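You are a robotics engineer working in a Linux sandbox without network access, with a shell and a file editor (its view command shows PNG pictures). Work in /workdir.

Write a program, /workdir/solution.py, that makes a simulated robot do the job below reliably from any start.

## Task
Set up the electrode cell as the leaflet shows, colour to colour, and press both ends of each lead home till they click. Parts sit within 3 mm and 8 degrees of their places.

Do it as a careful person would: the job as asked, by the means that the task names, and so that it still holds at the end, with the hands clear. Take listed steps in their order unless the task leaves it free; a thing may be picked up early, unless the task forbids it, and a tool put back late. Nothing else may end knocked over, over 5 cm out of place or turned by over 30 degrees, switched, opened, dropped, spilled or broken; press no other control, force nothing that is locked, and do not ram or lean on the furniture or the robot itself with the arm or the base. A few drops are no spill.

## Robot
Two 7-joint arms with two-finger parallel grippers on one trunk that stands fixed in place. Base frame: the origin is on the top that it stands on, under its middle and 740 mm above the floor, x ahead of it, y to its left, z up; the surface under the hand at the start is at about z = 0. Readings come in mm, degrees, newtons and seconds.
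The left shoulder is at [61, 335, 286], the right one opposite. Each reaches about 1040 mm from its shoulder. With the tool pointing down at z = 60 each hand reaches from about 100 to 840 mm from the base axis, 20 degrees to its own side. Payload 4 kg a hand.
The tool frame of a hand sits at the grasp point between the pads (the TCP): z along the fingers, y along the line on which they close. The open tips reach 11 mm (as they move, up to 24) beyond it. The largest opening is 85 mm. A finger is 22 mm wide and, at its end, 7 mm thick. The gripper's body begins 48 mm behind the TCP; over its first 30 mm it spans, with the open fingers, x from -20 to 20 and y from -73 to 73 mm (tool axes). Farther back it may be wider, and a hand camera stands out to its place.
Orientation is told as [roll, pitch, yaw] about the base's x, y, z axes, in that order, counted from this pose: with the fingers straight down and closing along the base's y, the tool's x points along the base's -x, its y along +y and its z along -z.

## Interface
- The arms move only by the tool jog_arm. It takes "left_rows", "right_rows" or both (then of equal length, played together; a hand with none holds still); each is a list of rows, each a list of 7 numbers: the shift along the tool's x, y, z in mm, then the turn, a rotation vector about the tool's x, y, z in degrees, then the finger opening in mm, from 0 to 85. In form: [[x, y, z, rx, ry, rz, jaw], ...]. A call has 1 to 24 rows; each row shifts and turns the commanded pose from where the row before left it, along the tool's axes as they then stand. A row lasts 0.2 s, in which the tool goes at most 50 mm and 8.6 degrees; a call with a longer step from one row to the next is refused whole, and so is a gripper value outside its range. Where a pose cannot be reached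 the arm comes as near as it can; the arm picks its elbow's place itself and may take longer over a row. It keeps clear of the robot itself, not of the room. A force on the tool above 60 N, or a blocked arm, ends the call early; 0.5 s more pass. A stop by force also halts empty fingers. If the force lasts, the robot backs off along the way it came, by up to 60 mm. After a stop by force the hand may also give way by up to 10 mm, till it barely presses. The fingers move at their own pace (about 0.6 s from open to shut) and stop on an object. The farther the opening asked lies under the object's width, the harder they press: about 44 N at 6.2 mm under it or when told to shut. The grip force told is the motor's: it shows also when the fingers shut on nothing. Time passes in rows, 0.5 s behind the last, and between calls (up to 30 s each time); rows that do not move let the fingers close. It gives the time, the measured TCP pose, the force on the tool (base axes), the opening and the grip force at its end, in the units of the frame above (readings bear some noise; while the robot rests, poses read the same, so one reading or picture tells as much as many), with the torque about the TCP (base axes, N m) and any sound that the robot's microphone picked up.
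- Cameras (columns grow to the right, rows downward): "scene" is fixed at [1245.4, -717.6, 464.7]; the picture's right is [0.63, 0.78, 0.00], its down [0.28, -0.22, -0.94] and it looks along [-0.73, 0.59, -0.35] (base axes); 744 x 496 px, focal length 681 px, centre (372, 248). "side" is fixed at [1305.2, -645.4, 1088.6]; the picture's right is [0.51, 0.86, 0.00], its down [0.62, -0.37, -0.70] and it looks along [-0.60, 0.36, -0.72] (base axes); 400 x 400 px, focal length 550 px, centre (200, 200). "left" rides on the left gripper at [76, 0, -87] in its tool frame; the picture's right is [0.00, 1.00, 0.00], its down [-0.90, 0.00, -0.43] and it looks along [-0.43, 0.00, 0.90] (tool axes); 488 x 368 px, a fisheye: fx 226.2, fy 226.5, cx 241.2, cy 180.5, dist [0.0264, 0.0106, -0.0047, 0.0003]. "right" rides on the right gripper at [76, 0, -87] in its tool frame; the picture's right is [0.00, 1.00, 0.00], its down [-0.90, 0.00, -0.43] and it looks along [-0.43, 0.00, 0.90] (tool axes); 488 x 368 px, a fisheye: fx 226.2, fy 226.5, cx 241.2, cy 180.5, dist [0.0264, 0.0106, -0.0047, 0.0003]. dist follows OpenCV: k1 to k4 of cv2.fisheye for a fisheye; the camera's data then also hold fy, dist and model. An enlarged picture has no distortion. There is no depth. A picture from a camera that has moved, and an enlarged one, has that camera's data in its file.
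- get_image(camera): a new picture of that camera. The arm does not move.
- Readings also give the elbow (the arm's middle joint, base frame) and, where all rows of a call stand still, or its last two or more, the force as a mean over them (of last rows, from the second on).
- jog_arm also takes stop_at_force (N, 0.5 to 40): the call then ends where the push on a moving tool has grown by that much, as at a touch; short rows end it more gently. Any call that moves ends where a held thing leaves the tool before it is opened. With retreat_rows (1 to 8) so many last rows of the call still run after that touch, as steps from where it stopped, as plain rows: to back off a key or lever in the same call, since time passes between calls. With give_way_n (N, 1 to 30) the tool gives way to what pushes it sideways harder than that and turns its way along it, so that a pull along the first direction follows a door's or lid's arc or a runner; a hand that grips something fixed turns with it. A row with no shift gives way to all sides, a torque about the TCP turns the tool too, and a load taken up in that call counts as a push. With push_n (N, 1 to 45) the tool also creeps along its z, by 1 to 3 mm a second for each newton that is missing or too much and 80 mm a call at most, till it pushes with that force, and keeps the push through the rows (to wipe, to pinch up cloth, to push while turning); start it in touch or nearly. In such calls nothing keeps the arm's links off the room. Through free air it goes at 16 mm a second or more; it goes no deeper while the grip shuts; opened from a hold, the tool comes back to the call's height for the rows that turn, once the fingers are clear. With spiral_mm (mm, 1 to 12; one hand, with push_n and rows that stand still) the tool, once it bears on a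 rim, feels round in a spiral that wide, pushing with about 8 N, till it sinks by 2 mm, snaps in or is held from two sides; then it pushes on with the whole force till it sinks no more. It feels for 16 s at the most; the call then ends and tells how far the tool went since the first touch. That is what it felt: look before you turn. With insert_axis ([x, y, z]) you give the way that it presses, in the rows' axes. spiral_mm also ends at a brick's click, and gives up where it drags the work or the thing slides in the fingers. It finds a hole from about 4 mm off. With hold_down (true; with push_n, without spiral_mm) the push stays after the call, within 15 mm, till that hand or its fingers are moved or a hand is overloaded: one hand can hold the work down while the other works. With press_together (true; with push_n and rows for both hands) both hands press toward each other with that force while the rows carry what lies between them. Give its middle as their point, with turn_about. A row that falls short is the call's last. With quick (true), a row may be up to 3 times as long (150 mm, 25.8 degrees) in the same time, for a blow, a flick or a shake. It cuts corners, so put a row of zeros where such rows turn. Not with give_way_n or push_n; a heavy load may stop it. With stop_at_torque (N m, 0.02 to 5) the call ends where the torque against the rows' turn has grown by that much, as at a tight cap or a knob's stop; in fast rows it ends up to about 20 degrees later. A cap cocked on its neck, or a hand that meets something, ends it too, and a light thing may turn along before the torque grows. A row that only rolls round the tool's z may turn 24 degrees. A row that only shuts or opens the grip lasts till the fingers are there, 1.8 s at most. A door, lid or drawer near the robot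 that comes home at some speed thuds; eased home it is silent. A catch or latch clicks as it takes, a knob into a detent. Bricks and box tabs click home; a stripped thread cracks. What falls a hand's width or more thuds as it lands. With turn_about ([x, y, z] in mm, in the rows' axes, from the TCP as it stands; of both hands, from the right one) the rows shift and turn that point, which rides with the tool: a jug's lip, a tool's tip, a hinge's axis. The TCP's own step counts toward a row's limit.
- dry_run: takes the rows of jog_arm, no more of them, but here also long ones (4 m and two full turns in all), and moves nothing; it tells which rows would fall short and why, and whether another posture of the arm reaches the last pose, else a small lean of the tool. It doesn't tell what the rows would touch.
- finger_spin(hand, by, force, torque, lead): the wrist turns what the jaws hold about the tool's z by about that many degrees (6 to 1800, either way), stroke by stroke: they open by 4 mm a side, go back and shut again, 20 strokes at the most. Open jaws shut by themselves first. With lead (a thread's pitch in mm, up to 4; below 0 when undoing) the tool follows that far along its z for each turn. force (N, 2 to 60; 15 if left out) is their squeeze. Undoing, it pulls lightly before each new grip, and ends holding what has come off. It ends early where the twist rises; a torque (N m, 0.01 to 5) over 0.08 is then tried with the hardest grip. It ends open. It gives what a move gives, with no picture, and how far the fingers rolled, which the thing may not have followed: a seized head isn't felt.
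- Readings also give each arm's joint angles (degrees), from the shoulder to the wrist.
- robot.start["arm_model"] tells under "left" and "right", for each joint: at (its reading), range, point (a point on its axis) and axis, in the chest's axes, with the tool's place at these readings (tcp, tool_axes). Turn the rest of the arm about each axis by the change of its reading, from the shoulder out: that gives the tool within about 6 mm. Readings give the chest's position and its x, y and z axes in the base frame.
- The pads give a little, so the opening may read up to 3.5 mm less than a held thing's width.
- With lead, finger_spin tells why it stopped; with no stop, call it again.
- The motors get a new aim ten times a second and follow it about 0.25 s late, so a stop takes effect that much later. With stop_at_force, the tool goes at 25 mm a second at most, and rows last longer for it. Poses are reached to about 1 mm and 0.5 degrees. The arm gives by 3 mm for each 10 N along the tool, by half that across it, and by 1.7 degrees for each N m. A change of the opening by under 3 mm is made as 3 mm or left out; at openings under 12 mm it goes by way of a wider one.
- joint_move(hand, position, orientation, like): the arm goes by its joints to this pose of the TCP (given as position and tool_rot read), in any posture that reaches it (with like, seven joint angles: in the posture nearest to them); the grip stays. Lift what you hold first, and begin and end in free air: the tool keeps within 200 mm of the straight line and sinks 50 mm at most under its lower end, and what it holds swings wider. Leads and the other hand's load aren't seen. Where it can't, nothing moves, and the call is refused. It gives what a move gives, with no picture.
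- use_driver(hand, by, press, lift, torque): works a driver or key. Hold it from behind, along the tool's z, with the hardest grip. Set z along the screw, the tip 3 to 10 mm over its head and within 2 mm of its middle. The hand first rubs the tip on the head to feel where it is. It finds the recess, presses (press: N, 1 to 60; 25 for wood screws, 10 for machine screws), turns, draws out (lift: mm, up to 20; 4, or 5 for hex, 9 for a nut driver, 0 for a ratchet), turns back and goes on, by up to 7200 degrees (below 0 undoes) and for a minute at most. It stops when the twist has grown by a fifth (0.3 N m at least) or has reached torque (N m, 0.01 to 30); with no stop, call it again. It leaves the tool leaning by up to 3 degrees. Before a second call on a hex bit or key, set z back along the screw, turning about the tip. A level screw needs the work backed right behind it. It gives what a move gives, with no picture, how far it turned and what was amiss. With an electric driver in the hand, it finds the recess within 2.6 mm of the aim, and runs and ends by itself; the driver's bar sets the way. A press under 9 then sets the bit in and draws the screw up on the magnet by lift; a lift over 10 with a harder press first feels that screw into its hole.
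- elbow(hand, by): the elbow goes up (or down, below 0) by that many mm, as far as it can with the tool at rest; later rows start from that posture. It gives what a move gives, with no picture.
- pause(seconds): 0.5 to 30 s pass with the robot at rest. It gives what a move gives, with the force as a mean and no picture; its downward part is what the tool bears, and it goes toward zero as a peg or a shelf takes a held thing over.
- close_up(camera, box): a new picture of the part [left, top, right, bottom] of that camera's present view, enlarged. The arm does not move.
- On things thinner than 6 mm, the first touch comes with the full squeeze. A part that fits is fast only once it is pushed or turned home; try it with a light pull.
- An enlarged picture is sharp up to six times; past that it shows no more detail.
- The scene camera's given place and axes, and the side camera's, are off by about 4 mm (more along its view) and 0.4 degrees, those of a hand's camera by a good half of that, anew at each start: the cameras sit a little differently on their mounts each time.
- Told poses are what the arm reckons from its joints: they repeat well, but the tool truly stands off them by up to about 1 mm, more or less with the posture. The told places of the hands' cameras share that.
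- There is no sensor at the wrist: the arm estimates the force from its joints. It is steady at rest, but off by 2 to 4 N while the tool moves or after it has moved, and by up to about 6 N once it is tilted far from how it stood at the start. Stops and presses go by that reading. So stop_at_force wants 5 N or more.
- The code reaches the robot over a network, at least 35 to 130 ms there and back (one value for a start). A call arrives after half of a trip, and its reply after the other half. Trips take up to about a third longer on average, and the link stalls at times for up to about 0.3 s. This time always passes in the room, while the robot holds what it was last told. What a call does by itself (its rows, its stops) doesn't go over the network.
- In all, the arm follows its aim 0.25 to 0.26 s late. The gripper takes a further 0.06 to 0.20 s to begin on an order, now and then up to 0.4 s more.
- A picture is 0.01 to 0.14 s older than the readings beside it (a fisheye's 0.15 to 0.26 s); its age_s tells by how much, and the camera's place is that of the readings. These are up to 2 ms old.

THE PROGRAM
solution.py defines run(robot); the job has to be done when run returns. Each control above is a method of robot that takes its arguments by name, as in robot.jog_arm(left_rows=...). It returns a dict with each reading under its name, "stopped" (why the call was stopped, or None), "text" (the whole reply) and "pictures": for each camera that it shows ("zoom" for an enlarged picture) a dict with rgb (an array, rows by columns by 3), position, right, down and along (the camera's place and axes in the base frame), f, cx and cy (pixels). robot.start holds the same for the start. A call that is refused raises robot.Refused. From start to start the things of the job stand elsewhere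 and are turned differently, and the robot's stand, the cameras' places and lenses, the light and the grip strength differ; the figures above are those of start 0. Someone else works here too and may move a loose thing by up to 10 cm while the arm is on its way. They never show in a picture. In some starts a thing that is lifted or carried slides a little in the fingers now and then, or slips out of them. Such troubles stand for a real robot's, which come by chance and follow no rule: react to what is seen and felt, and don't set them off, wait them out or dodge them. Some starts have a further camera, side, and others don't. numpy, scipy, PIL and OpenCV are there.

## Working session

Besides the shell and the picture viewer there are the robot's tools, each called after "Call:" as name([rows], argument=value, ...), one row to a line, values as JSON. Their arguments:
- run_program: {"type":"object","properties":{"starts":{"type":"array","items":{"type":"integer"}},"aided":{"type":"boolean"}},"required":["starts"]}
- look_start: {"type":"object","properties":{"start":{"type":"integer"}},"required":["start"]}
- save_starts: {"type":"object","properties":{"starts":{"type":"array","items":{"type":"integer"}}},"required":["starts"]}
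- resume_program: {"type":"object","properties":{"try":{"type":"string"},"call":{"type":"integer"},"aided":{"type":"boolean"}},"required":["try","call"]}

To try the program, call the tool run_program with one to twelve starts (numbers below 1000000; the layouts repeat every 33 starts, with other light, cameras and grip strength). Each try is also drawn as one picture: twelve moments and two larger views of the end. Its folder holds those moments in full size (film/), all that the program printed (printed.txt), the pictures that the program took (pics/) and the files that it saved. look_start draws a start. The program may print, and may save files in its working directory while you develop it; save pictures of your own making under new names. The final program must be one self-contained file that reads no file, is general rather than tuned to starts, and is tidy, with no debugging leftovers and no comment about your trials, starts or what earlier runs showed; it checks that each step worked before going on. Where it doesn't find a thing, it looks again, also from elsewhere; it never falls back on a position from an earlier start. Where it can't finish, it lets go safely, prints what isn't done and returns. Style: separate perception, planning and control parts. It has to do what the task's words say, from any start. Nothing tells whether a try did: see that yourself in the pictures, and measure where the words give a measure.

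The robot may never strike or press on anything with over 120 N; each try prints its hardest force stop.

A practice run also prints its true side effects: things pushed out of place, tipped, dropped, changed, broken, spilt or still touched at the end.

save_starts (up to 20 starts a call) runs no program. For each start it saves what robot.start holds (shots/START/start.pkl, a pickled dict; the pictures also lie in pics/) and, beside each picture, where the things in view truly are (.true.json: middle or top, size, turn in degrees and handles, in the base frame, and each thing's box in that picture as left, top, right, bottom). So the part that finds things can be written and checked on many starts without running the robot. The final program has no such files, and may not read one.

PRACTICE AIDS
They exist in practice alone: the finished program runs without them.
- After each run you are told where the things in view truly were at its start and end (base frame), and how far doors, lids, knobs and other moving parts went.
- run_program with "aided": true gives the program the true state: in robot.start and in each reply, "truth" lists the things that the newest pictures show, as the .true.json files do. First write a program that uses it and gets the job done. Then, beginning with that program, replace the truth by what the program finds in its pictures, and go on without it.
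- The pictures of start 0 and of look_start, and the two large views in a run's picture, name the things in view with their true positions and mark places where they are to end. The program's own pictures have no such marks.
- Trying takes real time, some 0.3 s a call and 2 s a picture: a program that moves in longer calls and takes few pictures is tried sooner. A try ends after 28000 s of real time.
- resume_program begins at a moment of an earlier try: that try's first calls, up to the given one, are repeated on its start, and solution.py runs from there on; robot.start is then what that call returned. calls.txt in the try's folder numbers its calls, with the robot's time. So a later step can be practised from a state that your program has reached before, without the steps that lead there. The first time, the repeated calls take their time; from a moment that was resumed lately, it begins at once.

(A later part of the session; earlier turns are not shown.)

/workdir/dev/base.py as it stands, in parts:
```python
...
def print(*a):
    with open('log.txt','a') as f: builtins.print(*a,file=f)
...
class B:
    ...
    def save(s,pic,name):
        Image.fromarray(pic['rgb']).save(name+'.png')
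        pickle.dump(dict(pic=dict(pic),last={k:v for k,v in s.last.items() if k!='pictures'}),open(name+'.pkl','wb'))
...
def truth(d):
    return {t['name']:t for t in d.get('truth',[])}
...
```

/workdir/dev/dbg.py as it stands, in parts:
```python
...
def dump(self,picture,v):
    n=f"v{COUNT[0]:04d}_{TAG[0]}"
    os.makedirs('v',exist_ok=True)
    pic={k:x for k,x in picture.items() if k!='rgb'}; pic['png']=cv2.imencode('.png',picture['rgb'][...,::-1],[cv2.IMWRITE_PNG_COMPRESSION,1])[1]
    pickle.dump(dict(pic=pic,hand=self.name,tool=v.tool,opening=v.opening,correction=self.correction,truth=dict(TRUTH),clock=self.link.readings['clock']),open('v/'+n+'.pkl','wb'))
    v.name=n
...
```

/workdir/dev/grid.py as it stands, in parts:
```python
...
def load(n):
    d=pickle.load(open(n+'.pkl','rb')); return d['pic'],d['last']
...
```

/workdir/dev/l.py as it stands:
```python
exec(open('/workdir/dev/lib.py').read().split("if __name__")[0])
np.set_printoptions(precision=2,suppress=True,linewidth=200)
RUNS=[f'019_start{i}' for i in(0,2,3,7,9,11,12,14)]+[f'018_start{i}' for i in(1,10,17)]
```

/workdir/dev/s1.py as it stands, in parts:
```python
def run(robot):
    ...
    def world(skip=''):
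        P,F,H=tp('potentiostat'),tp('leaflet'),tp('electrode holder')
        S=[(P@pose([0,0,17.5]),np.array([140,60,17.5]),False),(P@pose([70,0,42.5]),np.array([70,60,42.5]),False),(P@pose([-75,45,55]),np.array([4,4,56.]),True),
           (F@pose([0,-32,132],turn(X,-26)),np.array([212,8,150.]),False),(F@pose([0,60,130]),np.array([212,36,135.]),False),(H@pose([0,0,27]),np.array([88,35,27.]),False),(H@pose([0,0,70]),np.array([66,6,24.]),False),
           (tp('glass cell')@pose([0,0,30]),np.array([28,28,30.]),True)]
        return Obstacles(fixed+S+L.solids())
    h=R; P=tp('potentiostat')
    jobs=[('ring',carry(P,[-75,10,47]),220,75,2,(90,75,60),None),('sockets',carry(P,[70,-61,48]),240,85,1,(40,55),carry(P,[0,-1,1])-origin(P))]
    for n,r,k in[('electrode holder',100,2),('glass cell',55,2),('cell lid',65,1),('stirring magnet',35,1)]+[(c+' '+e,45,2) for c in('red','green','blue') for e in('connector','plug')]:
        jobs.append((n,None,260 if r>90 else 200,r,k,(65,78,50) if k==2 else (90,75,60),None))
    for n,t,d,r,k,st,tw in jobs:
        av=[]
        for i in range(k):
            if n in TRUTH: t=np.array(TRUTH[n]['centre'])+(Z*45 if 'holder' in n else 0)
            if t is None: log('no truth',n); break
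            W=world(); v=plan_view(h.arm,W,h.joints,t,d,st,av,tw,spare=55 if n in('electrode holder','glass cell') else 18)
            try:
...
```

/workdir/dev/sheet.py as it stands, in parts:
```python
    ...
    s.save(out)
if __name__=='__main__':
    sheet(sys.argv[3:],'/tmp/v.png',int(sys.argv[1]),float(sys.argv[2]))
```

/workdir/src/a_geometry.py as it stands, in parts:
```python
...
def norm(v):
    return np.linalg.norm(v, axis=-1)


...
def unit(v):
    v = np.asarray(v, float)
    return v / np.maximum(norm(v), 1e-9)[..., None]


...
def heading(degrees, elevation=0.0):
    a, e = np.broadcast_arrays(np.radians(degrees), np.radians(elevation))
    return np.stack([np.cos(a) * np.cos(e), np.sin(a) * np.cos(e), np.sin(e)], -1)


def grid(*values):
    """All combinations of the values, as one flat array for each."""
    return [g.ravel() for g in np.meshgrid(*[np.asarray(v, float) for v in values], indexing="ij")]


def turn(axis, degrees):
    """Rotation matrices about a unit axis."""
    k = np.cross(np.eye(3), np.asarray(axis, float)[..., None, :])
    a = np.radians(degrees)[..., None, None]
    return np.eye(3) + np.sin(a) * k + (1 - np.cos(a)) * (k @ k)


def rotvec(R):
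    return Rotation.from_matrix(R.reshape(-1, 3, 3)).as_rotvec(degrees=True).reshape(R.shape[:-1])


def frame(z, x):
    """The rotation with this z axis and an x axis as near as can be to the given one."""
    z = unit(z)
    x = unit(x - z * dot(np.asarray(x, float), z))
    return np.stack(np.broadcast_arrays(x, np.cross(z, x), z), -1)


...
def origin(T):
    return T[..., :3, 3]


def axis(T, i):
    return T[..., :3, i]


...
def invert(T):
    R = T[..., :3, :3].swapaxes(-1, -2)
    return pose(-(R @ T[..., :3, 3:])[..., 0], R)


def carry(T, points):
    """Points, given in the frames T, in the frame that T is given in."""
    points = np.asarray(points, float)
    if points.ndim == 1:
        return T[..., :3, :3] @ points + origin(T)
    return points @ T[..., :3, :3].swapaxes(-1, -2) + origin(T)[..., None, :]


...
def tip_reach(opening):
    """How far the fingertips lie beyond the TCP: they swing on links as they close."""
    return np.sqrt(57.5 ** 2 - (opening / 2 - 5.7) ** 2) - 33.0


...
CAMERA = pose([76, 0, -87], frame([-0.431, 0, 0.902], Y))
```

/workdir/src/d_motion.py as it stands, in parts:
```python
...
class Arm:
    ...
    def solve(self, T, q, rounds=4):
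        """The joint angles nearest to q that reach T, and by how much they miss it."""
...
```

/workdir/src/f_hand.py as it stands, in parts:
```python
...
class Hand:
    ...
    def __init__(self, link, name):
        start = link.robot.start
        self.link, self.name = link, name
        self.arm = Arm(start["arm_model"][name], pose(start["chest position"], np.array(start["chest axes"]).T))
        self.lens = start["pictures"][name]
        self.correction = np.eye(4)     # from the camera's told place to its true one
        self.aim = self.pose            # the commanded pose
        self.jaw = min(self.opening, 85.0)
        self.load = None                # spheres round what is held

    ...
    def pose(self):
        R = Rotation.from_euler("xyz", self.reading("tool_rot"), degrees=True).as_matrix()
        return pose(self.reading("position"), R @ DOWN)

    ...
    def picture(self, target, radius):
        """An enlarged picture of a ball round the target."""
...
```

View /tmp/v.png

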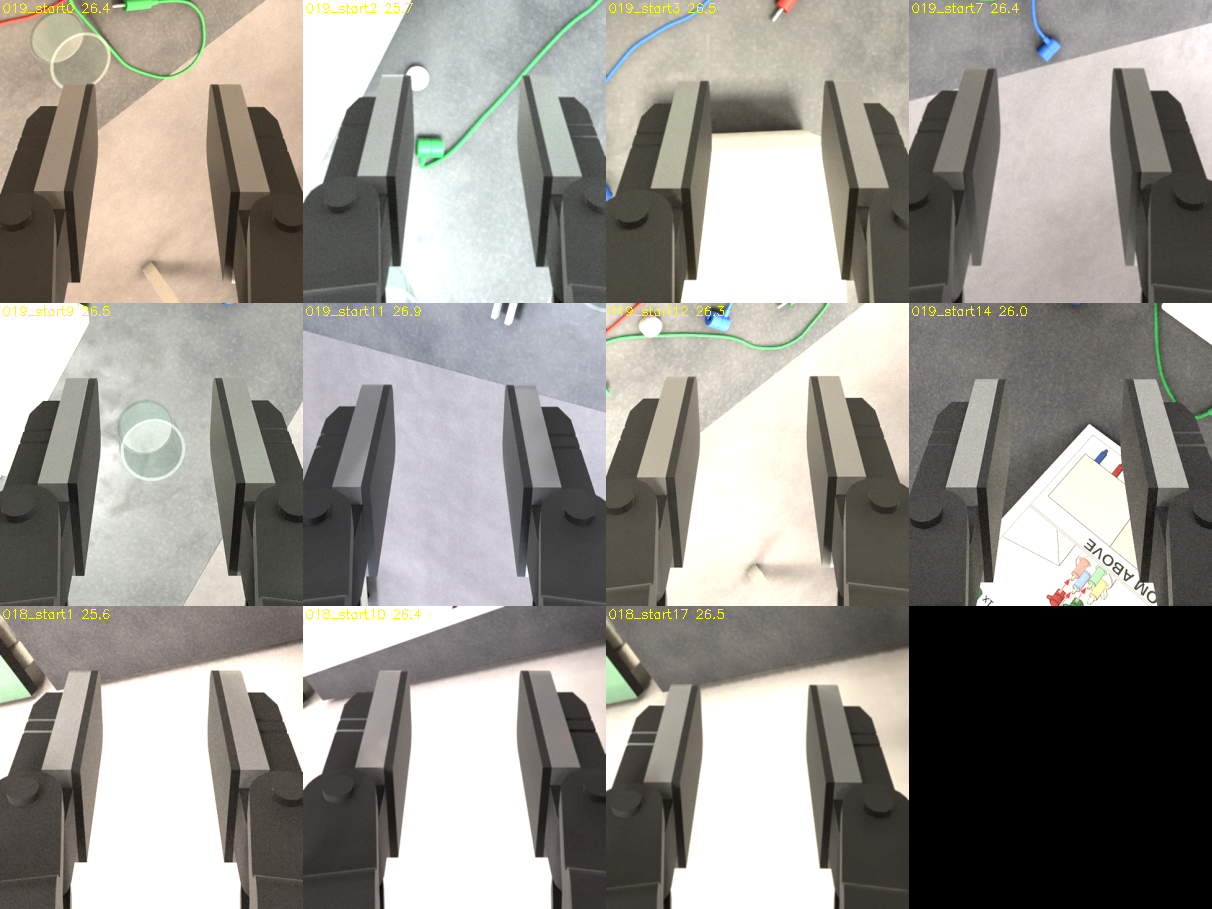

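```bash
cd /workdir; cat > src/b_view.py <<'E'


# ======================================================================================
# Perception
# ======================================================================================

HUES = {"red": 2, "green": 133, "blue": -139, "yellow": 50}
# What the inside of an outline is like against its outside: a view's layer, and a gain.
LOOKS = {"light": (0, 4.0), "dark": (0, -4.0), "pale": (0, 12.0), "dim": (0, -12.0),
         **{colour: (i + 1, 3.0) for i, colour in enumerate(HUES)}}


def project(v, focal, centre, dist):
    """Pixel places of points in a camera's frame."""
    if dist is None:
        return centre + focal * v[..., :2] / np.maximum(v[..., 2:], 1e-3)
    r = np.maximum(np.hypot(v[..., :1], v[..., 1:2]), 1e-9)
    t = np.arctan2(r, v[..., 2:])
    return centre + focal * v[..., :2] / r * t * np.polyval([*dist[::-1], 1], t * t)


def colour_cast(rgb):
    """The colour of grey, which most of the room is."""
    pixels = rgb[::3, ::3].reshape(-1, 3).astype(np.float32)
    pixels = pixels[(pixels.min(1) > 30) & (pixels.max(1) < 245)]
    return np.median(pixels / pixels.mean(1, keepdims=True), 0)


class View:
    """A picture with its camera, split into layers: brightness, and how much of each colour."""

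    def __init__(self, picture, correction, cast):
        self.camera = pose(picture["position"], frame(picture["along"], picture["right"])) @ correction
        self.eye = origin(self.camera)
        self.focal = np.array([picture["f"], picture.get("fy", picture["f"])])
        self.centre = np.array([picture["cx"], picture["cy"]])
        self.dist = picture.get("dist") if picture.get("model") == "fisheye" else None
        self.size = np.array(picture["rgb"].shape[1::-1])
        r, g, b = cv2.split(cv2.GaussianBlur(picture["rgb"] / np.float32(cast), (0, 0), 0.7))
        bright = np.maximum(np.maximum(r, g), b) + 10
        u, v = (r - (g + b) / 2) / bright, (g - b) * 0.866 / bright
        layers = [(r + g + b) / 3]
        for hue in HUES.values():
            c, s, _ = np.float32(heading(hue))
            layers.append(np.clip((u * c + v * s - 1.3 * abs(v * c - u * s) - 0.08) / 0.3, 0, 1))
        self.layers = np.array(layers)

    def project(self, points):
        return project((points - self.eye) @ self.camera[:3, :3], self.focal, self.centre, self.dist) - 0.5

    def shows(self, points, margin=2):
        pixels = self.project(points)
        return ((pixels > margin) & (pixels < self.size - 1 - margin)).all(-1)

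    def sample(self, layer, points):
        pixels = self.project(points)
        places = np.broadcast_arrays(layer, pixels[..., 1], pixels[..., 0])
        return ndimage.map_coordinates(self.layers, places, order=1, mode="nearest")


# ---- Models: lists of convex parts, each given by its corners and its looks ----

def disc(centre, radius, normal=Z):
    R = frame(normal, [0.3, 0.5, 0.1])
    return centre + radius * heading(np.arange(0, 360, 10 if radius > 10 else 20)) @ R.T


def rod(a, b, radius, end_radius=None):
    a, b = np.array(a, float), np.array(b, float)
    return np.r_[disc(a, radius, b - a), disc(b, end_radius or radius, b - a)]


def block(xs, ys, zs):
    return np.stack(grid(xs, ys, zs), -1)


def outline(model, eye, count):
    """About so many points on a model's outlines: places, outward directions and looks."""
    R = frame(model[0][0].mean(0) - eye, [0.3, 0.5, 0.1])
    loops = []
    for corners, _ in model:
        v = (corners - eye) @ R
        flat = v[:, :2] / v[:, 2:]
        order = cv2.convexHull(np.float32(flat * 1000), returnPoints=False).ravel()
        order = np.r_[order, order[0]]
        loops.append((corners[order], flat[order], np.r_[0, np.cumsum(norm(np.diff(flat[order], axis=0)))]))
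    step = sum(length[-1] for _, _, length in loops) / count
    places, tangents, parts = [], [], []
    for i, (corners, _, length) in enumerate(loops):
        s = np.arange(step / 2, length[-1], step)
        k = np.searchsorted(length, s) - 1
        side = corners[k + 1] - corners[k]
        places.append(corners[k] + side * ((s - length[k]) / (length[k + 1] - length[k]))[:, None])
        tangents.append(side)
        parts.append(np.full(len(s), i))
    places, tangents, parts = map(np.concatenate, (places, tangents, parts))
    looks = np.array([LOOKS[name] for _, name in model])[parts]
    v = (places - eye) @ R
    keep = np.ones(len(places), bool)
    for i, (_, flat, _) in enumerate(loops):              # parts that look alike merge
        alike = np.flatnonzero((looks == LOOKS[model[i][1]]).all(1) & (parts != i))
        side, off = unit(np.diff(flat, axis=0)), (v[alike, :2] / v[alike, 2:])[:, None] - flat[:-1]
        keep[alike] &= (side[:, 0] * off[..., 1] - side[:, 1] * off[..., 0] < -0.002).any(1)
    return places[keep], unit(np.cross(tangents, places - eye))[keep], looks[keep]


def find_edges(view, places, outward, looks, reach):
    """How far outward of each place its edge lies in the picture, and how clear it is (0 to 1)."""
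    pixel = norm(places - view.eye) / view.focal[0]
    step = np.maximum(reach / 6, 0.9 * pixel)
    s = np.arange(-8, 9) * step[:, None]
    values = view.sample(looks[:, :1], places[:, None] + s[..., None] * outward[:, None])
    inner, outer = values[:, :-2], values[:, 2:]
    drop = (inner - outer) * looks[:, 1:]
    contrast = np.tanh(drop / np.where(looks[:, :1] == 0, (inner + outer) / 2 + 15, 1))[:, 1:-1]
    before, at, after = drop[:, :-2], drop[:, 1:-1], drop[:, 2:]
    contrast = np.where((at >= before) & (at > after), np.maximum(contrast, 0), 0)
    best = (np.arange(len(places)), (contrast * np.exp(-(np.arange(-6, 7) / 6) ** 2)).argmax(1))
    fine = (after - before)[best] / np.maximum(2 * (2 * at - before - after)[best], 1e-6)
    return s[:, 2:-2][best] + np.clip(fine, -0.5, 0.5) * step, contrast[best], pixel


def fit(model, views, guess, spread, reaches, level=None, count=160):
    """Move a model from a guess onto its edges in the views. Gives the pose and the share of the
    outline that the views bear out.

    The spread tells how far off the guess may be, along and about its axes; with a level, these
    are first rolled about x till z is nearest to that direction. The edges are sought within
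    each of the reaches in turn.
    """
    A = guess if level is None else pose(origin(guess), frame(axis(guess, 0), level)[:, [2, 1, 0]] * [1, -1, 1])
    spread = np.array(spread) * np.r_[1, 1, 1, np.radians([1, 1, 1])]
    T, moved, share = guess, np.zeros(6), 0.0
    for reach in reaches:
        rows = []
        for view in views:
            places, outward, looks = outline(model, carry(invert(T), view.eye), count)
            places, outward = carry(T, places), outward @ T[:3, :3].T
            seen = view.shows(places)
            off, clear, pixel = find_edges(view, places[seen], outward[seen], looks[seen], reach)
            rows.append(np.c_[outward[seen], np.cross(places[seen] - origin(T), outward[seen]), off, clear, pixel])
        rows = np.concatenate(rows)
        axes = T[:3, :3] @ guess[:3, :3].T @ A[:3, :3]
        J = np.c_[rows[:, :3] @ A[:3, :3], rows[:, 3:6] @ axes] * spread
        off, clear, pixel = rows[:, 6:].T
        width, change = np.maximum(reach / 3, pixel), np.zeros(6)
        for _ in range(4):
            weight = clear / (1 + ((off - J @ change) / width) ** 2) ** 2 / (3 * width) ** 2
            change = np.linalg.solve(J.T * weight @ J + np.eye(6), J.T * weight @ off - moved)
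        moved += change
        change, miss = change * spread, off - J @ change
        v = axes @ change[3:]
        T = pose(origin(T) + A[:3, :3] @ change[:3], turn(unit(v), np.degrees(norm(v))) @ T[:3, :3])
        share = (clear * np.exp(-(miss / (1.5 * width)) ** 2)).sum() / max(len(rows), 0.6 * count)
    return T, share
E
cat > dev/lib.py <<'E'
import pickle,glob,sys,time,os
def src(*names):
    return ''.join(open(f).read() for f in sorted(glob.glob('/workdir/src/*.py')) if not names or os.path.basename(f)[0] in names)
open('/tmp/SRC.py','w').write(src()); exec(compile(src(),'/tmp/SRC.py','exec'))
from PIL import Image
CAST={}; CORR={}
def raw(f):
    d=pickle.load(open(f,'rb')); p=d['pic']; p['rgb']=np.ascontiguousarray(cv2.imdecode(p['png'],1)[...,::-1]); return d
def loadv(f,correction=None):
    d=raw(f); p=d['pic']; run=f.split('/')[-3]
    if 'cast' not in d:
        if run not in CAST: CAST[run]=colour_cast(raw(sorted(glob.glob(os.path.dirname(f)+'/*_tile.pkl'))[1])['pic']['rgb'])
        d['cast']=CAST[run]
    v=View(p,CORR.get(run,d['correction']) if correction is None else correction,d['cast']); v.rgb=p['rgb']; v.tool=d['tool']; v.opening=d['opening']
    v.truth=d['truth']; v.hand=d['hand']; v.name=os.path.basename(f)[:-4]; v.file=f; v.clock=d['clock']
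    return v
def views(run,tag='',correction=None): return [loadv(f,correction) for f in sorted(glob.glob(f'/workdir/runs/{run}/v/v*_{tag}*.pkl'))]
def tile(ims,cols,scale=1,out='/tmp/v.png',names=None):
    ims=[(np.clip(i,0,1)*255).astype(np.uint8) if i.dtype!=np.uint8 else i for i in ims]
    ims=[np.dstack([i]*3) if i.ndim==2 else i for i in ims]
    ims=[cv2.resize(i,None,fx=scale,fy=scale,interpolation=cv2.INTER_AREA if scale<1 else cv2.INTER_CUBIC) if scale!=1 else i.copy() for i in ims]
    H=max(i.shape[0] for i in ims);W=max(i.shape[1] for i in ims); rows=(len(ims)+cols-1)//cols
    s=np.zeros((H*rows,W*cols,3),np.uint8)
    for k,i in enumerate(ims):
        if names: cv2.putText(i,str(names[k]),(2,12),0,.42,(255,255,0))
        s[k//cols*H:k//cols*H+i.shape[0],k%cols*W:k%cols*W+i.shape[1]]=i
    Image.fromarray(s).save(out)
def dots(im,v,P,col=(0,255,255),r=1):
    for u in v.project(np.asarray(P,float).reshape(-1,3)):
        if np.all(np.abs(u)<5000): cv2.circle(im,tuple((u*16).astype(int).tolist()),r*12,col,-1,cv2.LINE_AA,4)
    return im
def show(v,model,T,im=None,col=(0,255,255),count=160):
    im=v.rgb.copy() if im is None else im
    return dots(im,v,carry(T,outline(model,carry(invert(T),v.eye),count)[0]),col)
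if __name__=='__main__':
    V=[v for t in sys.argv[4:] or [''] for v in views(sys.argv[1],t)]
    tile([v.rgb for v in V],int(sys.argv[2]),float(sys.argv[3]),names=[v.name for v in V])
E
cat > dev/t1.py <<'E'
exec(open('/workdir/dev/l.py').read())
def tp(t): return pose([*t['centre'][:2],0],turn(Z,t['yaw']))
POT=[(rod([-75,0,35],[-75,0,47],35),'dark'),(disc([-75,0,47],29),'light'),(block([-140,0],[-60,60],[35]),'light'),(block([0,140],[-60,60],[85]),'light')]
SOCK=[p for x,c in zip((28,70,112),('green','red','blue')) for p in[(disc([x,-60.3,48],10.5,Y),c)]]
LID=[(rod([0,0,8],[0,0,22],30),'light')]+[(disc([x*13.4,y*13.4,22],9),c) for x,y,c in[(-1,1,'yellow'),(1,1,'blue'),(-1,-1,'green'),(1,-1,'red')]]+[(block([s*5,s*9],[28,54],[14,22]),'light') for s in(-1,1)]
if __name__=='__main__':
  ims=[]
  for r in RUNS[:2]:
    for tag,M,n in[('tile',POT,'potentiostat'),('ring',POT,'potentiostat'),('sockets',SOCK,'potentiostat'),('cell-lid',LID,'cell lid')]:
        for v in views(r,tag)[(tag=='tile'):2]:
            G=tp(v.truth[n])
            if M is LID: G=G@pose([0,-12,0])
            t=time.time(); T,s=fit(M,[v],G,[5,5,5,.5,.5,3],[6,4,2,1,.5,.5]); print(r,tag,origin(invert(G)@T),rotvec((invert(G)@T)[:3,:3]),round(s,2),round(time.time()-t,3))
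            ims.append(show(v,M+(POT if M is SOCK else []),T))
  tile(ims,4,.8)
E
python3 dev/t1.py
```

```text
019_start0 tile [ 2.3  -1.38  0.48] [ 0.01  0.01 -0.18] 0.82 0.011
019_start0 ring [ 1.38 -2.96 -0.7 ] [ 0.   -0.03 -0.19] 0.45 0.009
019_start0 ring [ 1.48 -3.15 -1.68] [-0.   -0.01 -0.11] 0.3 0.008
019_start0 sockets [ 1.33 -3.93  1.38] [-0.04  0.01 -1.1 ] 0.42 0.011
019_start0 cell-lid [-2.95  1.17  1.38] [-0.04  0.03  0.1 ] 0.73 0.013
019_start2 tile [1.59 1.07 0.4 ] [-0.02  0.01  0.13] 0.78 0.011
019_start2 ring [ 1.9   1.77 -2.53] [ 0.   -0.05  0.12] 0.4 0.01
019_start2 ring [ 0.69  0.67 -3.94] [-0.03 -0.03  0.14] 0.28 0.009
019_start2 sockets [ 0.58 -1.56 -0.19] [-0.04  0.03 -0.6 ] 0.41 0.011
019_start2 cell-lid [ 3.61 -0.96 -0.44] [ 0.01  0.03 -0.31] 0.8 0.013
```

View /tmp/v.png

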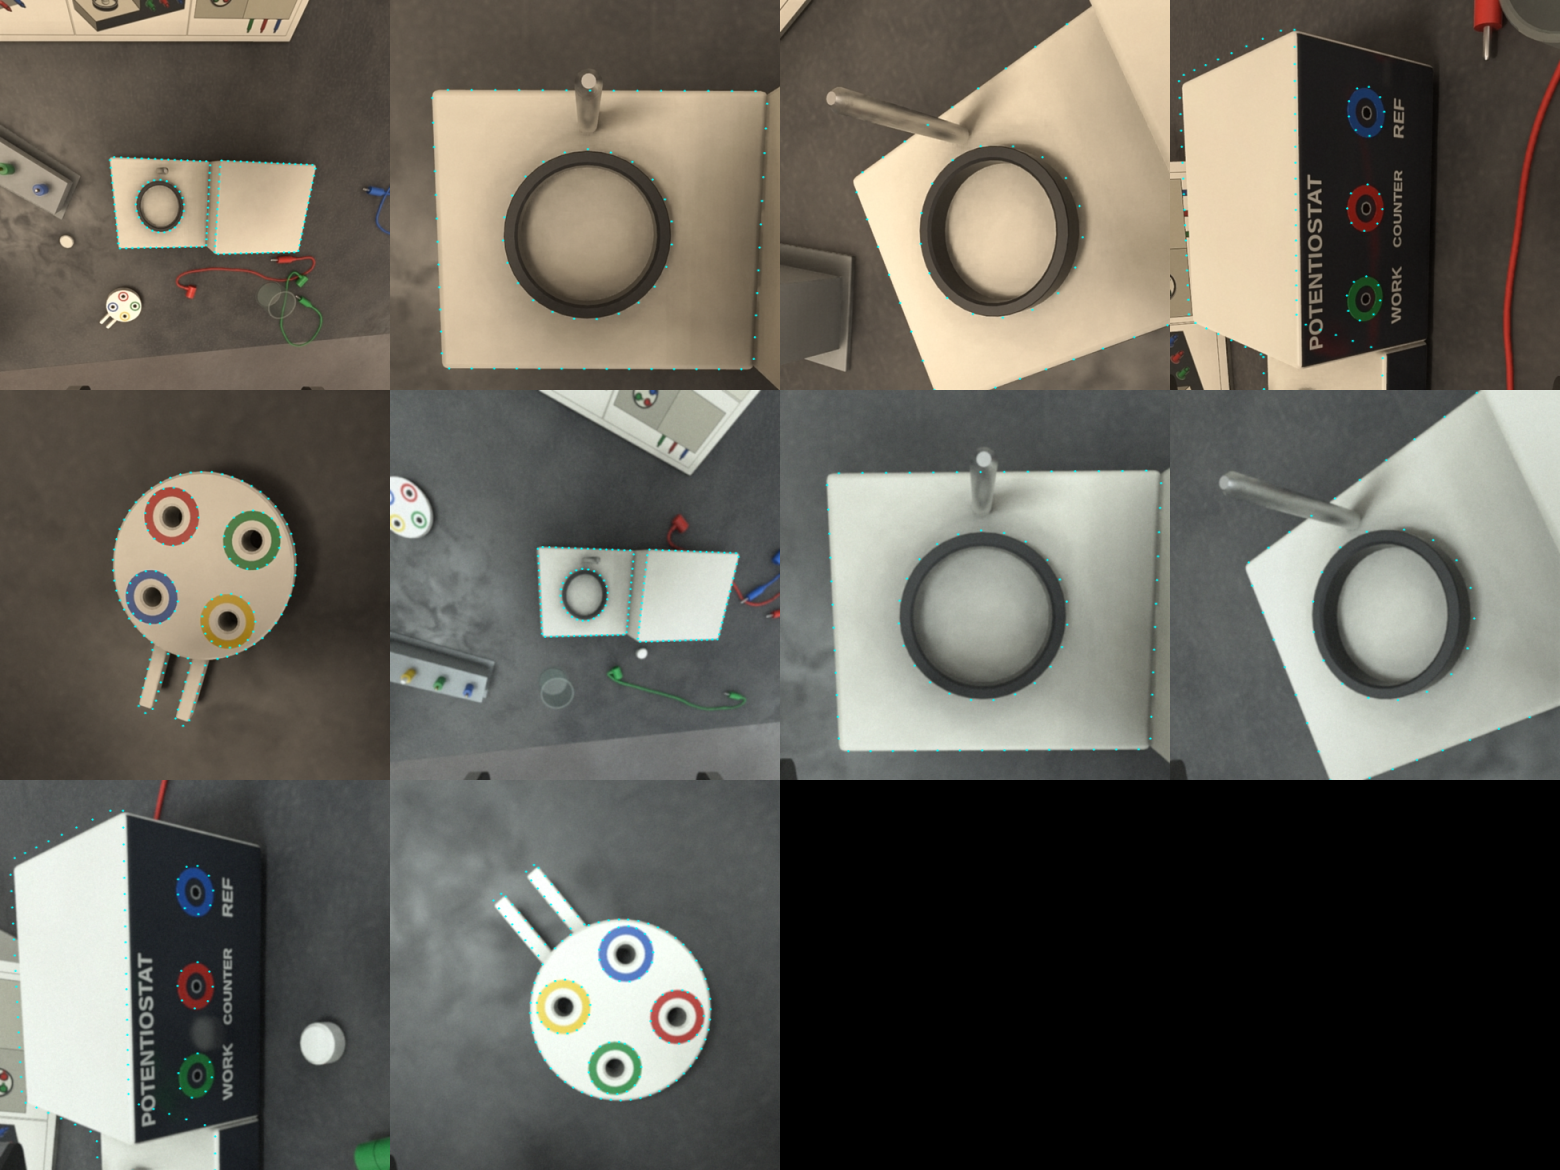

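```bash
cd /workdir; cat > dev/t2.py <<'E'
exec(open('/workdir/dev/l.py').read())
import scipy.sparse as sp
def tp(t): return pose([*t['centre'][:2],0],turn(Z,t['yaw']))
G=dict(ringR=35,ringr=29,ringz=47,deckz=35,boxz=85,hx=140,hy=60,x0=0,sockz=48,socky=60.3,sockR=10.5,sockr=6.5,sock0=70,sockd=42,rodz=111,rody=45,
  lidR=30,lidz=22,hole=13.4,holeR=9,fork=52,f0=5,f1=9,magR=9.5,magz=11,glR=28,glr=25,glz=60,headR=6,head0=54,head1=82,
  pa=1.5,pb=7.5,pz0=37.5,pz1=0,px=11,pa85=0,pz85=0)
def pads(g,w):
    t=tip_reach(w)+(g['pz85'] if w>50 else 0); f=w/2+(g['pa85'] if w>50 else 0)
    return [(block([g['px']],[s*(f+g['pa']),s*(f+g['pb'])],[t-g['pz0'],t-g['pz1']]),'light') for s in(-1,1)]
MOD=dict(
 pot=lambda g:[(rod([-75,0,g['deckz']],[-75,0,g['ringz']],g['ringR']),'dark'),(disc([-75,0,g['ringz']],g['ringr']),'pale'),(disc([-75,0,g['deckz']],g['ringr']),'light'),(block([-g['hx'],30],[-g['hy'],g['hy']],[g['deckz']]),'light'),(block([g['x0'],g['hx']],[-g['hy'],g['hy']],[g['boxz']]),'light'),(disc([-75,g['rody'],g['rodz']],3.5),'pale')],
 sock=lambda g:[(disc([g['sock0']+x*g['sockd'],-g['socky'],g['sockz']],g['sockR'],Y),c) for x,c in zip((-1,0,1),('green','red','blue'))]+[(block([g['x0'],g['hx']],[-g['hy'],g['hy']],[g['boxz']]),'light')],
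 lid=lambda g:[(rod([0,0,8],[0,0,g['lidz']],g['lidR']),'light')]+[(disc([x*g['hole'],y*g['hole'],g['lidz']],g['holeR']),c) for x,y,c in[(-1,1,'yellow'),(1,1,'blue'),(-1,-1,'green'),(1,-1,'red')]]+[(block([s*g['f0'],s*g['f1']],[28,g['fork']],[14,g['lidz']]),'light') for s in(-1,1)],
 mag=lambda g:[(rod([0,0,0],[0,0,g['magz']],g['magR']),'light')],
 glass=lambda g:[(disc([0,0,g['glz']],g['glR']),'pale'),(disc([0,0,g['glz']],g['glr']),'dim')],
 holder=lambda g:[(rod([x,0,g['head0']],[x,0,g['head1']],g['headR']),c) for x,c in zip((-60,-20,20,60),('red','yellow','green','blue'))],
 pads=lambda g:pads(g,26),finger=lambda g:pads(g,85))
data=[];OBJ={};CAM={}
for r in RUNS:
    CAM[r]=np.eye(4)
    for tag,m,n in[('tile','pot','potentiostat'),('ring','pot','potentiostat'),('sockets','sock','potentiostat'),('cell-lid','lid','cell lid'),('stirring','mag','stirring magnet'),('glass','glass','glass cell'),('electrode-h','holder','electrode holder'),('pads','pads',None),('finger','finger',None)]:
        for v in views(r,tag)[(tag=='tile'):2]:
            v.told=v.camera.copy(); del v.rgb
            if n and (r,n) not in OBJ: T=tp(v.truth[n])@pose([0,-12*(m=='lid'),0]); OBJ[r,n]=[T,T.copy()]
            data.append((r,v,m,n))
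gk=list(G); ok=list(OBJ); G0=dict(G)
nC=6*len(RUNS); nO=3*len(ok); N=nC+nO+len(gk)
sig=np.r_[np.tile([2.5]*3+[.004]*3,len(RUNS)),np.tile([.5,.5,.006],len(ok)),[0.02 if k in('deckz','lidz','magz','glz','head1','px') else 2 for k in gk]]
tot=np.zeros(N)
for reach in[5,4,3,2,1.5,1,1,.7]:
    H=np.eye(N); b=-tot.copy(); stats={}
    for r,v,m,n in data:
        v.camera=v.told@CAM[r]; v.eye=origin(v.camera); T=OBJ[r,n][0] if n else v.tool
        M=MOD[m](G); e=carry(invert(T),v.eye)
        P,Nn,L=outline(M,e,300); Pw,Nw=carry(T,P),Nn@T[:3,:3].T; s=v.shows(Pw); P,Nn,L,Pw,Nw=P[s],Nn[s],L[s],Pw[s],Nw[s]
        if len(P)<10: continue
        off,cl,px=find_edges(v,Pw,Nw,L,reach)
        J=np.zeros((len(P),N)); i=6*RUNS.index(r)
        J[:,i:i+6]=-np.c_[Nw@v.camera[:3,:3],np.cross(Pw-v.eye,Nw)@v.camera[:3,:3]]
        if n: i=nC+3*ok.index((r,n)); J[:,i:i+3]=np.c_[Nn[:,:2],np.cross(P,Nn)[:,2]]
        # nearest corner of own-look part, for geometry derivative
        C=np.concatenate([c for c,_ in M]); CL=np.concatenate([[LOOKS[l]]*len(c) for c,l in M])
        d=abs(((C[None]-P[:,None])*Nn[:,None]).sum(-1))*30+norm(C[None]-P[:,None])*.2+1e4*(CL[None]!=L[:,None]).any(-1); k=d.argmin(1)
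        for j,key in enumerate(gk):
            g=dict(G); g[key]+=.01; C2=np.concatenate([c for c,_ in MOD[m](g)])
            if C2.shape==C.shape: J[:,nC+nO+j]=((C2-C)[k]*Nn).sum(-1)/.01
        J*=sig; wd=np.maximum(reach/3,px); w=cl/(1+(off/wd)**2)**2/(3*np.maximum(wd,.35))**2*100/len(P)
        H+=J.T*w@J; b+=J.T*w@off; stats.setdefault(m,[]).append(((cl*np.exp(-(off/(1.5*wd))**2)).mean(),np.median(abs(off[cl>.3])) if (cl>.3).any() else 0))
    x=np.linalg.solve(H,b); tot+=x; x=x*sig
    for i,r in enumerate(RUNS): c=x[6*i:6*i+6]; CAM[r]=CAM[r]@pose(c[:3],turn(unit(c[3:]),np.degrees(norm(c[3:]))))
    for i,k in enumerate(ok): c=x[nC+3*i:nC+3*i+3]; OBJ[k][0]=OBJ[k][0]@pose([c[0],c[1],0],turn(Z,np.degrees(c[2])))
    for j,k in enumerate(gk): G[k]+=x[nC+nO+j]
print({m:np.mean(s,0).round(2).tolist() for m,s in stats.items()})
print({k:round(float(v),2) for k,v in G.items()})
for r in RUNS: print(r,origin(CAM[r]),rotvec(CAM[r][:3,:3]),[origin(invert(OBJ[k][1])@OBJ[k][0])[:2].round(1).tolist() for k in ok if k[0]==r])
pickle.dump((CAM,G),open('/tmp/cal.pkl','wb'))
E
time python3 dev/t2.py
```

```text
{'pot': [0.62, 0.48], 'sock': [0.46, 0.57], 'lid': [0.55, 0.37], 'mag': [0.65, 0.22], 'glass': [0.51, 0.28], 'holder': [0.64, 0.36], 'pads': [0.47, 0.15], 'finger': [0.5, 0.14]}
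{'ringR': 34.21, 'ringr': 28.53, 'ringz': 46.2, 'deckz': 35.0, 'boxz': 83.52, 'hx': 139.34, 'hy': 59.67, 'x0': -0.04, 'sockz': 47.8, 'socky': 60.51, 'sockR': 11.23, 'sockr': 6.5, 'sock0': 69.81, 'sockd': 42.11, 'rodz': 111.13, 'rody': 44.9, 'lidR': 30.0, 'lidz': 22.0, 'hole': 13.46, 'holeR': 9.04, 'fork': 52.72, 'f0': 4.73, 'f1': 9.42, 'magR': 9.54, 'magz': 11.0, 'glR': 28.0, 'glr': 24.92, 'glz': 60.0, 'headR': 5.89, 'head0': 53.91, 'head1': 82.0, 'pa': 1.72, 'pb': 6.75, 'pz0': 38.25, 'pz1': -0.01, 'px': 11.0, 'pa85': -0.19, 'pz85': 0.02}
019_start0 [ 0.24 -1.26  1.23] [ 0.22 -0.3  -0.2 ] [[0.2, -0.3], [-0.3, -0.0], [0.0, 0.2], [-0.1, 0.2], [0.5, 0.0]]
019_start2 [-1.98  0.25 -0.91] [-0.13 -0.11 -0.  ] [[-0.6, 0.6], [0.1, 0.0], [-0.3, 0.2], [0.8, 0.2], [0.1, 0.0]]
019_start3 [-0.77  0.4   2.27] [ 0.08 -0.19  0.05] [[-0.0, 0.2], [0.0, -0.1], [0.2, -0.5], [-0.5, 0.1], [0.3, -0.1]]
019_start7 [1.32 2.02 2.43] [-0.19 -0.07 -0.05] [[0.4, -0.7], [-0.1, -0.3], [-0.2, 0.2], [-0.1, 0.3], [0.2, -0.7]]
019_start9 [0.15 0.46 1.63] [-0.21 -0.26 -0.03] [[-0.4, -0.0], [0.1, 0.2], [-0.5, -0.1], [0.1, 0.2], [-0.1, -0.2]]
019_start11 [ 1.57 -0.6  -1.16] [ 0.05 -0.   -0.13] [[-0.6, 0.3], [0.7, -0.4], [0.1, 0.4], [0.9, -0.7], [-0.1, 0.2]]
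019_start12 [ 1.07  0.46 -1.45] [-0.02  0.    0.05] [[0.1, -0.1], [0.2, 0.1], [-0.1, 0.1], [0.1, 0.1], [-0.2, -0.7]]
019_start14 [-0.65  1.03  4.59] [ 0.03 -0.   -0.  ] [[0.1, -0.1], [0.3, -0.6], [-0.4, 0.6], [-0.1, 0.5], [0.4, 0.2]]
018_start1 [ 0.27 -2.05 -1.37] [-0.21 -0.09  0.06] [[0.0, -0.3], [-0.1, -0.2], [0.0, 0.2], [0.0, -0.1], [0.5, 0.1]]
018_start10 [ 2.56 -0.17 -1.7 ] [0.14 0.05 0.16] [[0.1, 0.7], [0.1, 0.2], [0.2, 0.5], [0.4, 0.0], [0.5, 0.0]]
018_start17 [-1.12  1.65 -0.94] [ 0.14 -0.06 -0.13] [[0.1, -0.3], [-0.1, -0.4], [-0.4, 0.1], [-0.3, -0.1], [-0.4, -0.2]]
real	0m26.283s
user	0m46.066s
sys	0m0.833s
```

```bash
cd /workdir; cat > dev/t3.py <<'E'
exec(open('/workdir/dev/l.py').read())
CAM,G=pickle.load(open('/tmp/cal.pkl','rb'))
def pads(w,kind):
    t=tip_reach(w); f=w/2-.19*(w>50)
    M=[(block([11],[s*(f+1.7),s*(f+6.75)],[t-38.25,t]),'pale' if kind&2 else 'light') for s in(-1,1)]
    if kind&1: M+=[(block([-11,11],[s*(f+.2),s*(f+1.7)],[t-38.25,t]),'dark') for s in(-1,1)]
    return M
D={(r,tag):views(r,tag) for r in RUNS for tag in('finger','pads')}
for tag,w in(('finger',85),('pads',26)):
  for kind in(0,2,1):
    E=[]
    for r in RUNS:
        V=D[r,tag]; C=V[0].camera; T=V[0].tool@CAMERA
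        M=[(carry(invert(CAMERA),c),l) for c,l in pads(w,kind)]
        res=[fit(M,V,T@pose([x,y,0]),[2,2,2,.15,.15,.15],[3,2,1.5,1,.6,.4,.3]) for x in(-2,2) for y in(-2,2)]
        T2,s=max(res,key=lambda a:a[1])
        err=[]
        for v in views(r,'cell-lid')[:1]: pass
        corr=invert(T2)@T     # in the plain camera frame
        Z0=invert(T)@D[r,'pads'][0].camera
        true=Z0@CAM[r]@invert(Z0)
        e=[carry(corr,p)-carry(true,p) for p in([0,30,120],[0,30,200])]
        E.append(np.r_[e[0],e[1],s])
    E=np.array(E); print(tag,kind,'mean',E.mean(0),'sd',E.std(0),'max',abs(E).max(0)[:6],E[:,6].min().round(2))
print([origin(invert(D[r,'pads'][0].tool)@D[r,'pads'][0].camera).round(1).tolist() for r in RUNS])
E
time python3 dev/t3.py
```

```text
finger 0 mean [-0.25  0.39  0.11 -0.14  0.38  0.11  0.66] sd [1.58 2.   1.68 1.64 1.96 1.68 0.04] max [4.68 4.78 4.02 4.76 4.5  4.02] 0.59
finger 2 mean [-0.33  0.35 -0.04 -0.22  0.35 -0.04  0.69] sd [1.58 2.   1.95 1.65 1.95 1.95 0.07] max [4.68 4.78 4.32 4.76 4.5  4.32] 0.53
finger 1 mean [-0.25  0.57 -0.25 -0.14  0.57 -0.25  0.66] sd [1.57 2.13 1.46 1.63 2.11 1.46 0.06] max [4.66 4.8  4.22 4.74 4.53 4.22] 0.52
pads 0 mean [-0.23  0.47 -0.49 -0.14  0.46 -0.49  0.65] sd [1.55 1.95 1.4  1.6  1.93 1.4  0.03] max [4.6  4.17 4.37 4.68 3.88 4.37] 0.6
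pads 2 mean [-0.23  0.38 -0.31 -0.13  0.37 -0.31  0.7 ] sd [1.55 1.77 1.71 1.61 1.71 1.71 0.04] max [4.6  4.17 4.22 4.69 3.88 4.22] 0.59
pads 1 mean [-0.24  0.46 -0.48 -0.15  0.45 -0.48  0.65] sd [1.56 1.95 1.38 1.63 1.93 1.38 0.08] max [4.62 4.13 4.04 4.74 3.85 4.04] 0.47
[[74.9, -0.1, -86.4], [74.8, -1.1, -86.9], [76.0, -1.0, -86.3], [75.2, -0.2, -86.5], [75.3, -0.7, -86.4], [75.5, -0.4, -86.5], [74.9, -0.3, -86.3], [75.0, -0.4, -86.3], [75.5, 0.1, -87.1], [75.7, -0.3, -86.8], [76.0, 0.1, -87.2]]
real	0m8.607s
user	0m8.155s
sys	0m0.611s
```

```bash
cd /workdir; python3 - <<'E'
import re
def sub(f,a,b):
    s=open(f).read(); assert a in s,(f,a); open(f,'w').write(s.replace(a,b))
sub('src/b_view.py','pose(picture["position"], frame(picture["along"], picture["right"])) @ correction','correction @ pose(picture["position"], frame(picture["along"], picture["right"]))')
sub('dev/lib.py',"v=View(p,CORR.get(run,d['correction']) if correction is None else correction,d['cast'])","v=View(p,d['tool']@(CORR.get(run,d['correction']) if correction is None else correction)@invert(d['tool']),d['cast'])")
sub('dev/t2.py',"v.camera=v.told@CAM[r];","A=v.tool@CAMERA; v.camera=A@CAM[r]@invert(A)@v.told;")
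sub('dev/t2.py',"-np.c_[Nw@v.camera[:3,:3],np.cross(Pw-v.eye,Nw)@v.camera[:3,:3]]","-np.c_[Nw@A[:3,:3],np.cross(Pw-origin(A),Nw)@A[:3,:3]]")
sub('dev/t3.py',"true=Z0@CAM[r]@invert(Z0)","true=CAM[r]")
sub('dev/t3.py',"s*(f+1.7),s*(f+6.75)],[t-38.25,t]","s*(f+G['pa']),s*(f+G['pb'])],[t-G['pz0'],t-G['pz1']]")
sub('dev/t3.py',"t=tip_reach(w); f=w/2-.19*(w>50)","t=tip_reach(w)+G['pz85']*(w>50); f=w/2+G['pa85']*(w>50)")
E
python3 dev/t2.py; python3 dev/t3.py
```

```text
{'pot': [0.62, 0.48], 'sock': [0.46, 0.57], 'lid': [0.55, 0.37], 'mag': [0.65, 0.22], 'glass': [0.51, 0.28], 'holder': [0.63, 0.36], 'pads': [0.47, 0.15], 'finger': [0.5, 0.14]}
{'ringR': 34.21, 'ringr': 28.53, 'ringz': 46.2, 'deckz': 35.0, 'boxz': 83.52, 'hx': 139.34, 'hy': 59.67, 'x0': -0.04, 'sockz': 47.8, 'socky': 60.51, 'sockR': 11.23, 'sockr': 6.5, 'sock0': 69.81, 'sockd': 42.12, 'rodz': 111.13, 'rody': 44.9, 'lidR': 30.0, 'lidz': 22.0, 'hole': 13.46, 'holeR': 9.04, 'fork': 52.72, 'f0': 4.73, 'f1': 9.42, 'magR': 9.53, 'magz': 11.0, 'glR': 28.0, 'glr': 24.92, 'glz': 60.0, 'headR': 5.89, 'head0': 53.91, 'head1': 82.0, 'pa': 1.72, 'pb': 6.75, 'pz0': 38.25, 'pz1': -0.01, 'px': 11.0, 'pa85': -0.2, 'pz85': 0.03}
019_start0 [ 0.25 -1.25  1.23] [ 0.22 -0.3  -0.2 ] [[0.2, -0.3], [-0.3, -0.0], [0.0, 0.2], [-0.1, 0.2], [0.5, 0.0]]
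019_start2 [-1.97  0.22 -0.94] [-0.13 -0.11 -0.01] [[-0.6, 0.6], [0.1, 0.0], [-0.4, 0.2], [0.8, 0.2], [0.1, 0.0]]
019_start3 [-0.77  0.41  2.27] [ 0.08 -0.19  0.05] [[-0.0, 0.2], [0.0, -0.1], [0.2, -0.5], [-0.5, 0.1], [0.3, -0.1]]
019_start7 [1.32 2.01 2.43] [-0.18 -0.07 -0.05] [[0.4, -0.7], [-0.1, -0.3], [-0.1, 0.2], [-0.1, 0.3], [0.2, -0.7]]
019_start9 [0.15 0.46 1.63] [-0.2  -0.26 -0.03] [[-0.4, -0.0], [0.1, 0.2], [-0.5, -0.1], [0.1, 0.2], [-0.1, -0.2]]
019_start11 [ 1.57 -0.6  -1.16] [ 0.05  0.   -0.13] [[-0.6, 0.3], [0.7, -0.4], [0.1, 0.4], [0.9, -0.7], [-0.1, 0.2]]
019_start12 [ 1.06  0.46 -1.44] [-0.02  0.    0.05] [[0.1, -0.1], [0.2, 0.1], [-0.1, 0.1], [0.1, 0.1], [-0.2, -0.7]]
019_start14 [-0.65  1.03  4.6 ] [ 0.03 -0.   -0.  ] [[0.1, -0.1], [0.3, -0.6], [-0.4, 0.6], [-0.1, 0.5], [0.4, 0.2]]
018_start1 [ 0.27 -2.05 -1.37] [-0.21 -0.09  0.06] [[0.0, -0.3], [-0.1, -0.2], [0.0, 0.2], [0.0, -0.1], [0.5, 0.1]]
018_start10 [ 2.55 -0.18 -1.7 ] [0.14 0.05 0.16] [[0.1, 0.7], [0.1, 0.2], [0.2, 0.5], [0.4, 0.0], [0.5, 0.0]]
018_start17 [-1.13  1.66 -0.94] [ 0.14 -0.06 -0.13] [[0.1, -0.3], [-0.1, -0.4], [-0.4, 0.1], [-0.3, -0.1], [-0.4, -0.2]]
finger 0 mean [-0.25  0.51 -0.16 -0.14  0.51 -0.16  0.67] sd [1.57 2.16 1.43 1.62 2.13 1.43 0.04] max [4.65 4.76 4.02 4.71 4.49 4.02] 0.59
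finger 2 mean [-0.33  0.22  0.23 -0.22  0.21  0.23  0.7 ] sd [1.58 1.97 1.76 1.64 1.92 1.76 0.06] max [4.67 4.76 4.31 4.75 4.49 4.31] 0.52
finger 1 mean [-0.25  0.56 -0.22 -0.14  0.56 -0.22  0.66] sd [1.57 2.14 1.48 1.63 2.11 1.48 0.06] max [4.65 4.78 4.28 4.73 4.51 4.28] 0.52
pads 0 mean [-0.23  0.46 -0.52 -0.14  0.45 -0.52  0.65] sd [1.55 1.95 1.38 1.6  1.93 1.38 0.03] max [4.6  4.16 4.36 4.68 3.87 4.36] 0.58
pads 2 mean [-0.23  0.37 -0.34 -0.14  0.36 -0.34  0.7 ] sd [1.55 1.77 1.7  1.6  1.71 1.7  0.04] max [4.59 4.16 4.22 4.68 3.87 4.22] 0.6
pads 1 mean [-0.24  0.44 -0.5  -0.15  0.44 -0.5   0.65] sd [1.55 1.95 1.36 1.62 1.93 1.36 0.08] max [4.61 4.12 4.02 4.73 3.84 4.02] 0.48
[[74.9, -0.1, -86.4], [74.8, -1.1, -86.9], [76.0, -1.0, -86.3], [75.2, -0.2, -86.5], [75.3, -0.7, -86.4], [75.5, -0.4, -86.5], [74.9, -0.3, -86.3], [75.0, -0.4, -86.3], [75.5, 0.1, -87.1], [75.7, -0.3, -86.8], [76.0, 0.1, -87.2]]
```

```bash
cd /workdir; cat > dev/t4.py <<'E'
exec(open('/workdir/dev/t3.py').read().split('D={')[0])
ims=[]
for r in RUNS[:3]+RUNS[7:8]:
    V=views(r,'pads'); T=V[0].tool@CAMERA; M=[(carry(invert(CAMERA),c),l) for c,l in pads(26,0)]
    T2,s=fit(M,V,T,[2,2,2,.15,.15,.15],[3,2,1.5,1,.6,.4,.3]); c=invert(T2)@T
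    print(origin(c),rotvec(c[:3,:3]),s,origin(CAM[r]))
    ims.append(show(V[0],M,T2,show(V[0],M,T@invert(CAM[r]),np.clip(V[0].rgb*2.,0,255).astype(np.uint8),(255,0,0))))
tile(ims,4,.8)
E
python3 dev/t4.py
```

```text
[-0.08 -1.5   1.19] [ 0.02 -0.06 -0.05] 0.6565655043823714 [ 0.25 -1.25  1.23]
[-1.65 -0.63 -3.  ] [ 0.01 -0.03 -0.02] 0.5860963344022047 [-1.97  0.22 -0.94]
[-1.07  0.38  2.44] [-0.   -0.04 -0.  ] 0.6899916698994643 [-0.77  0.41  2.27]
[-0.66  0.71  3.78] [-0.01 -0.03 -0.02] 0.7957133951885493 [-0.65  1.03  4.6 ]
```

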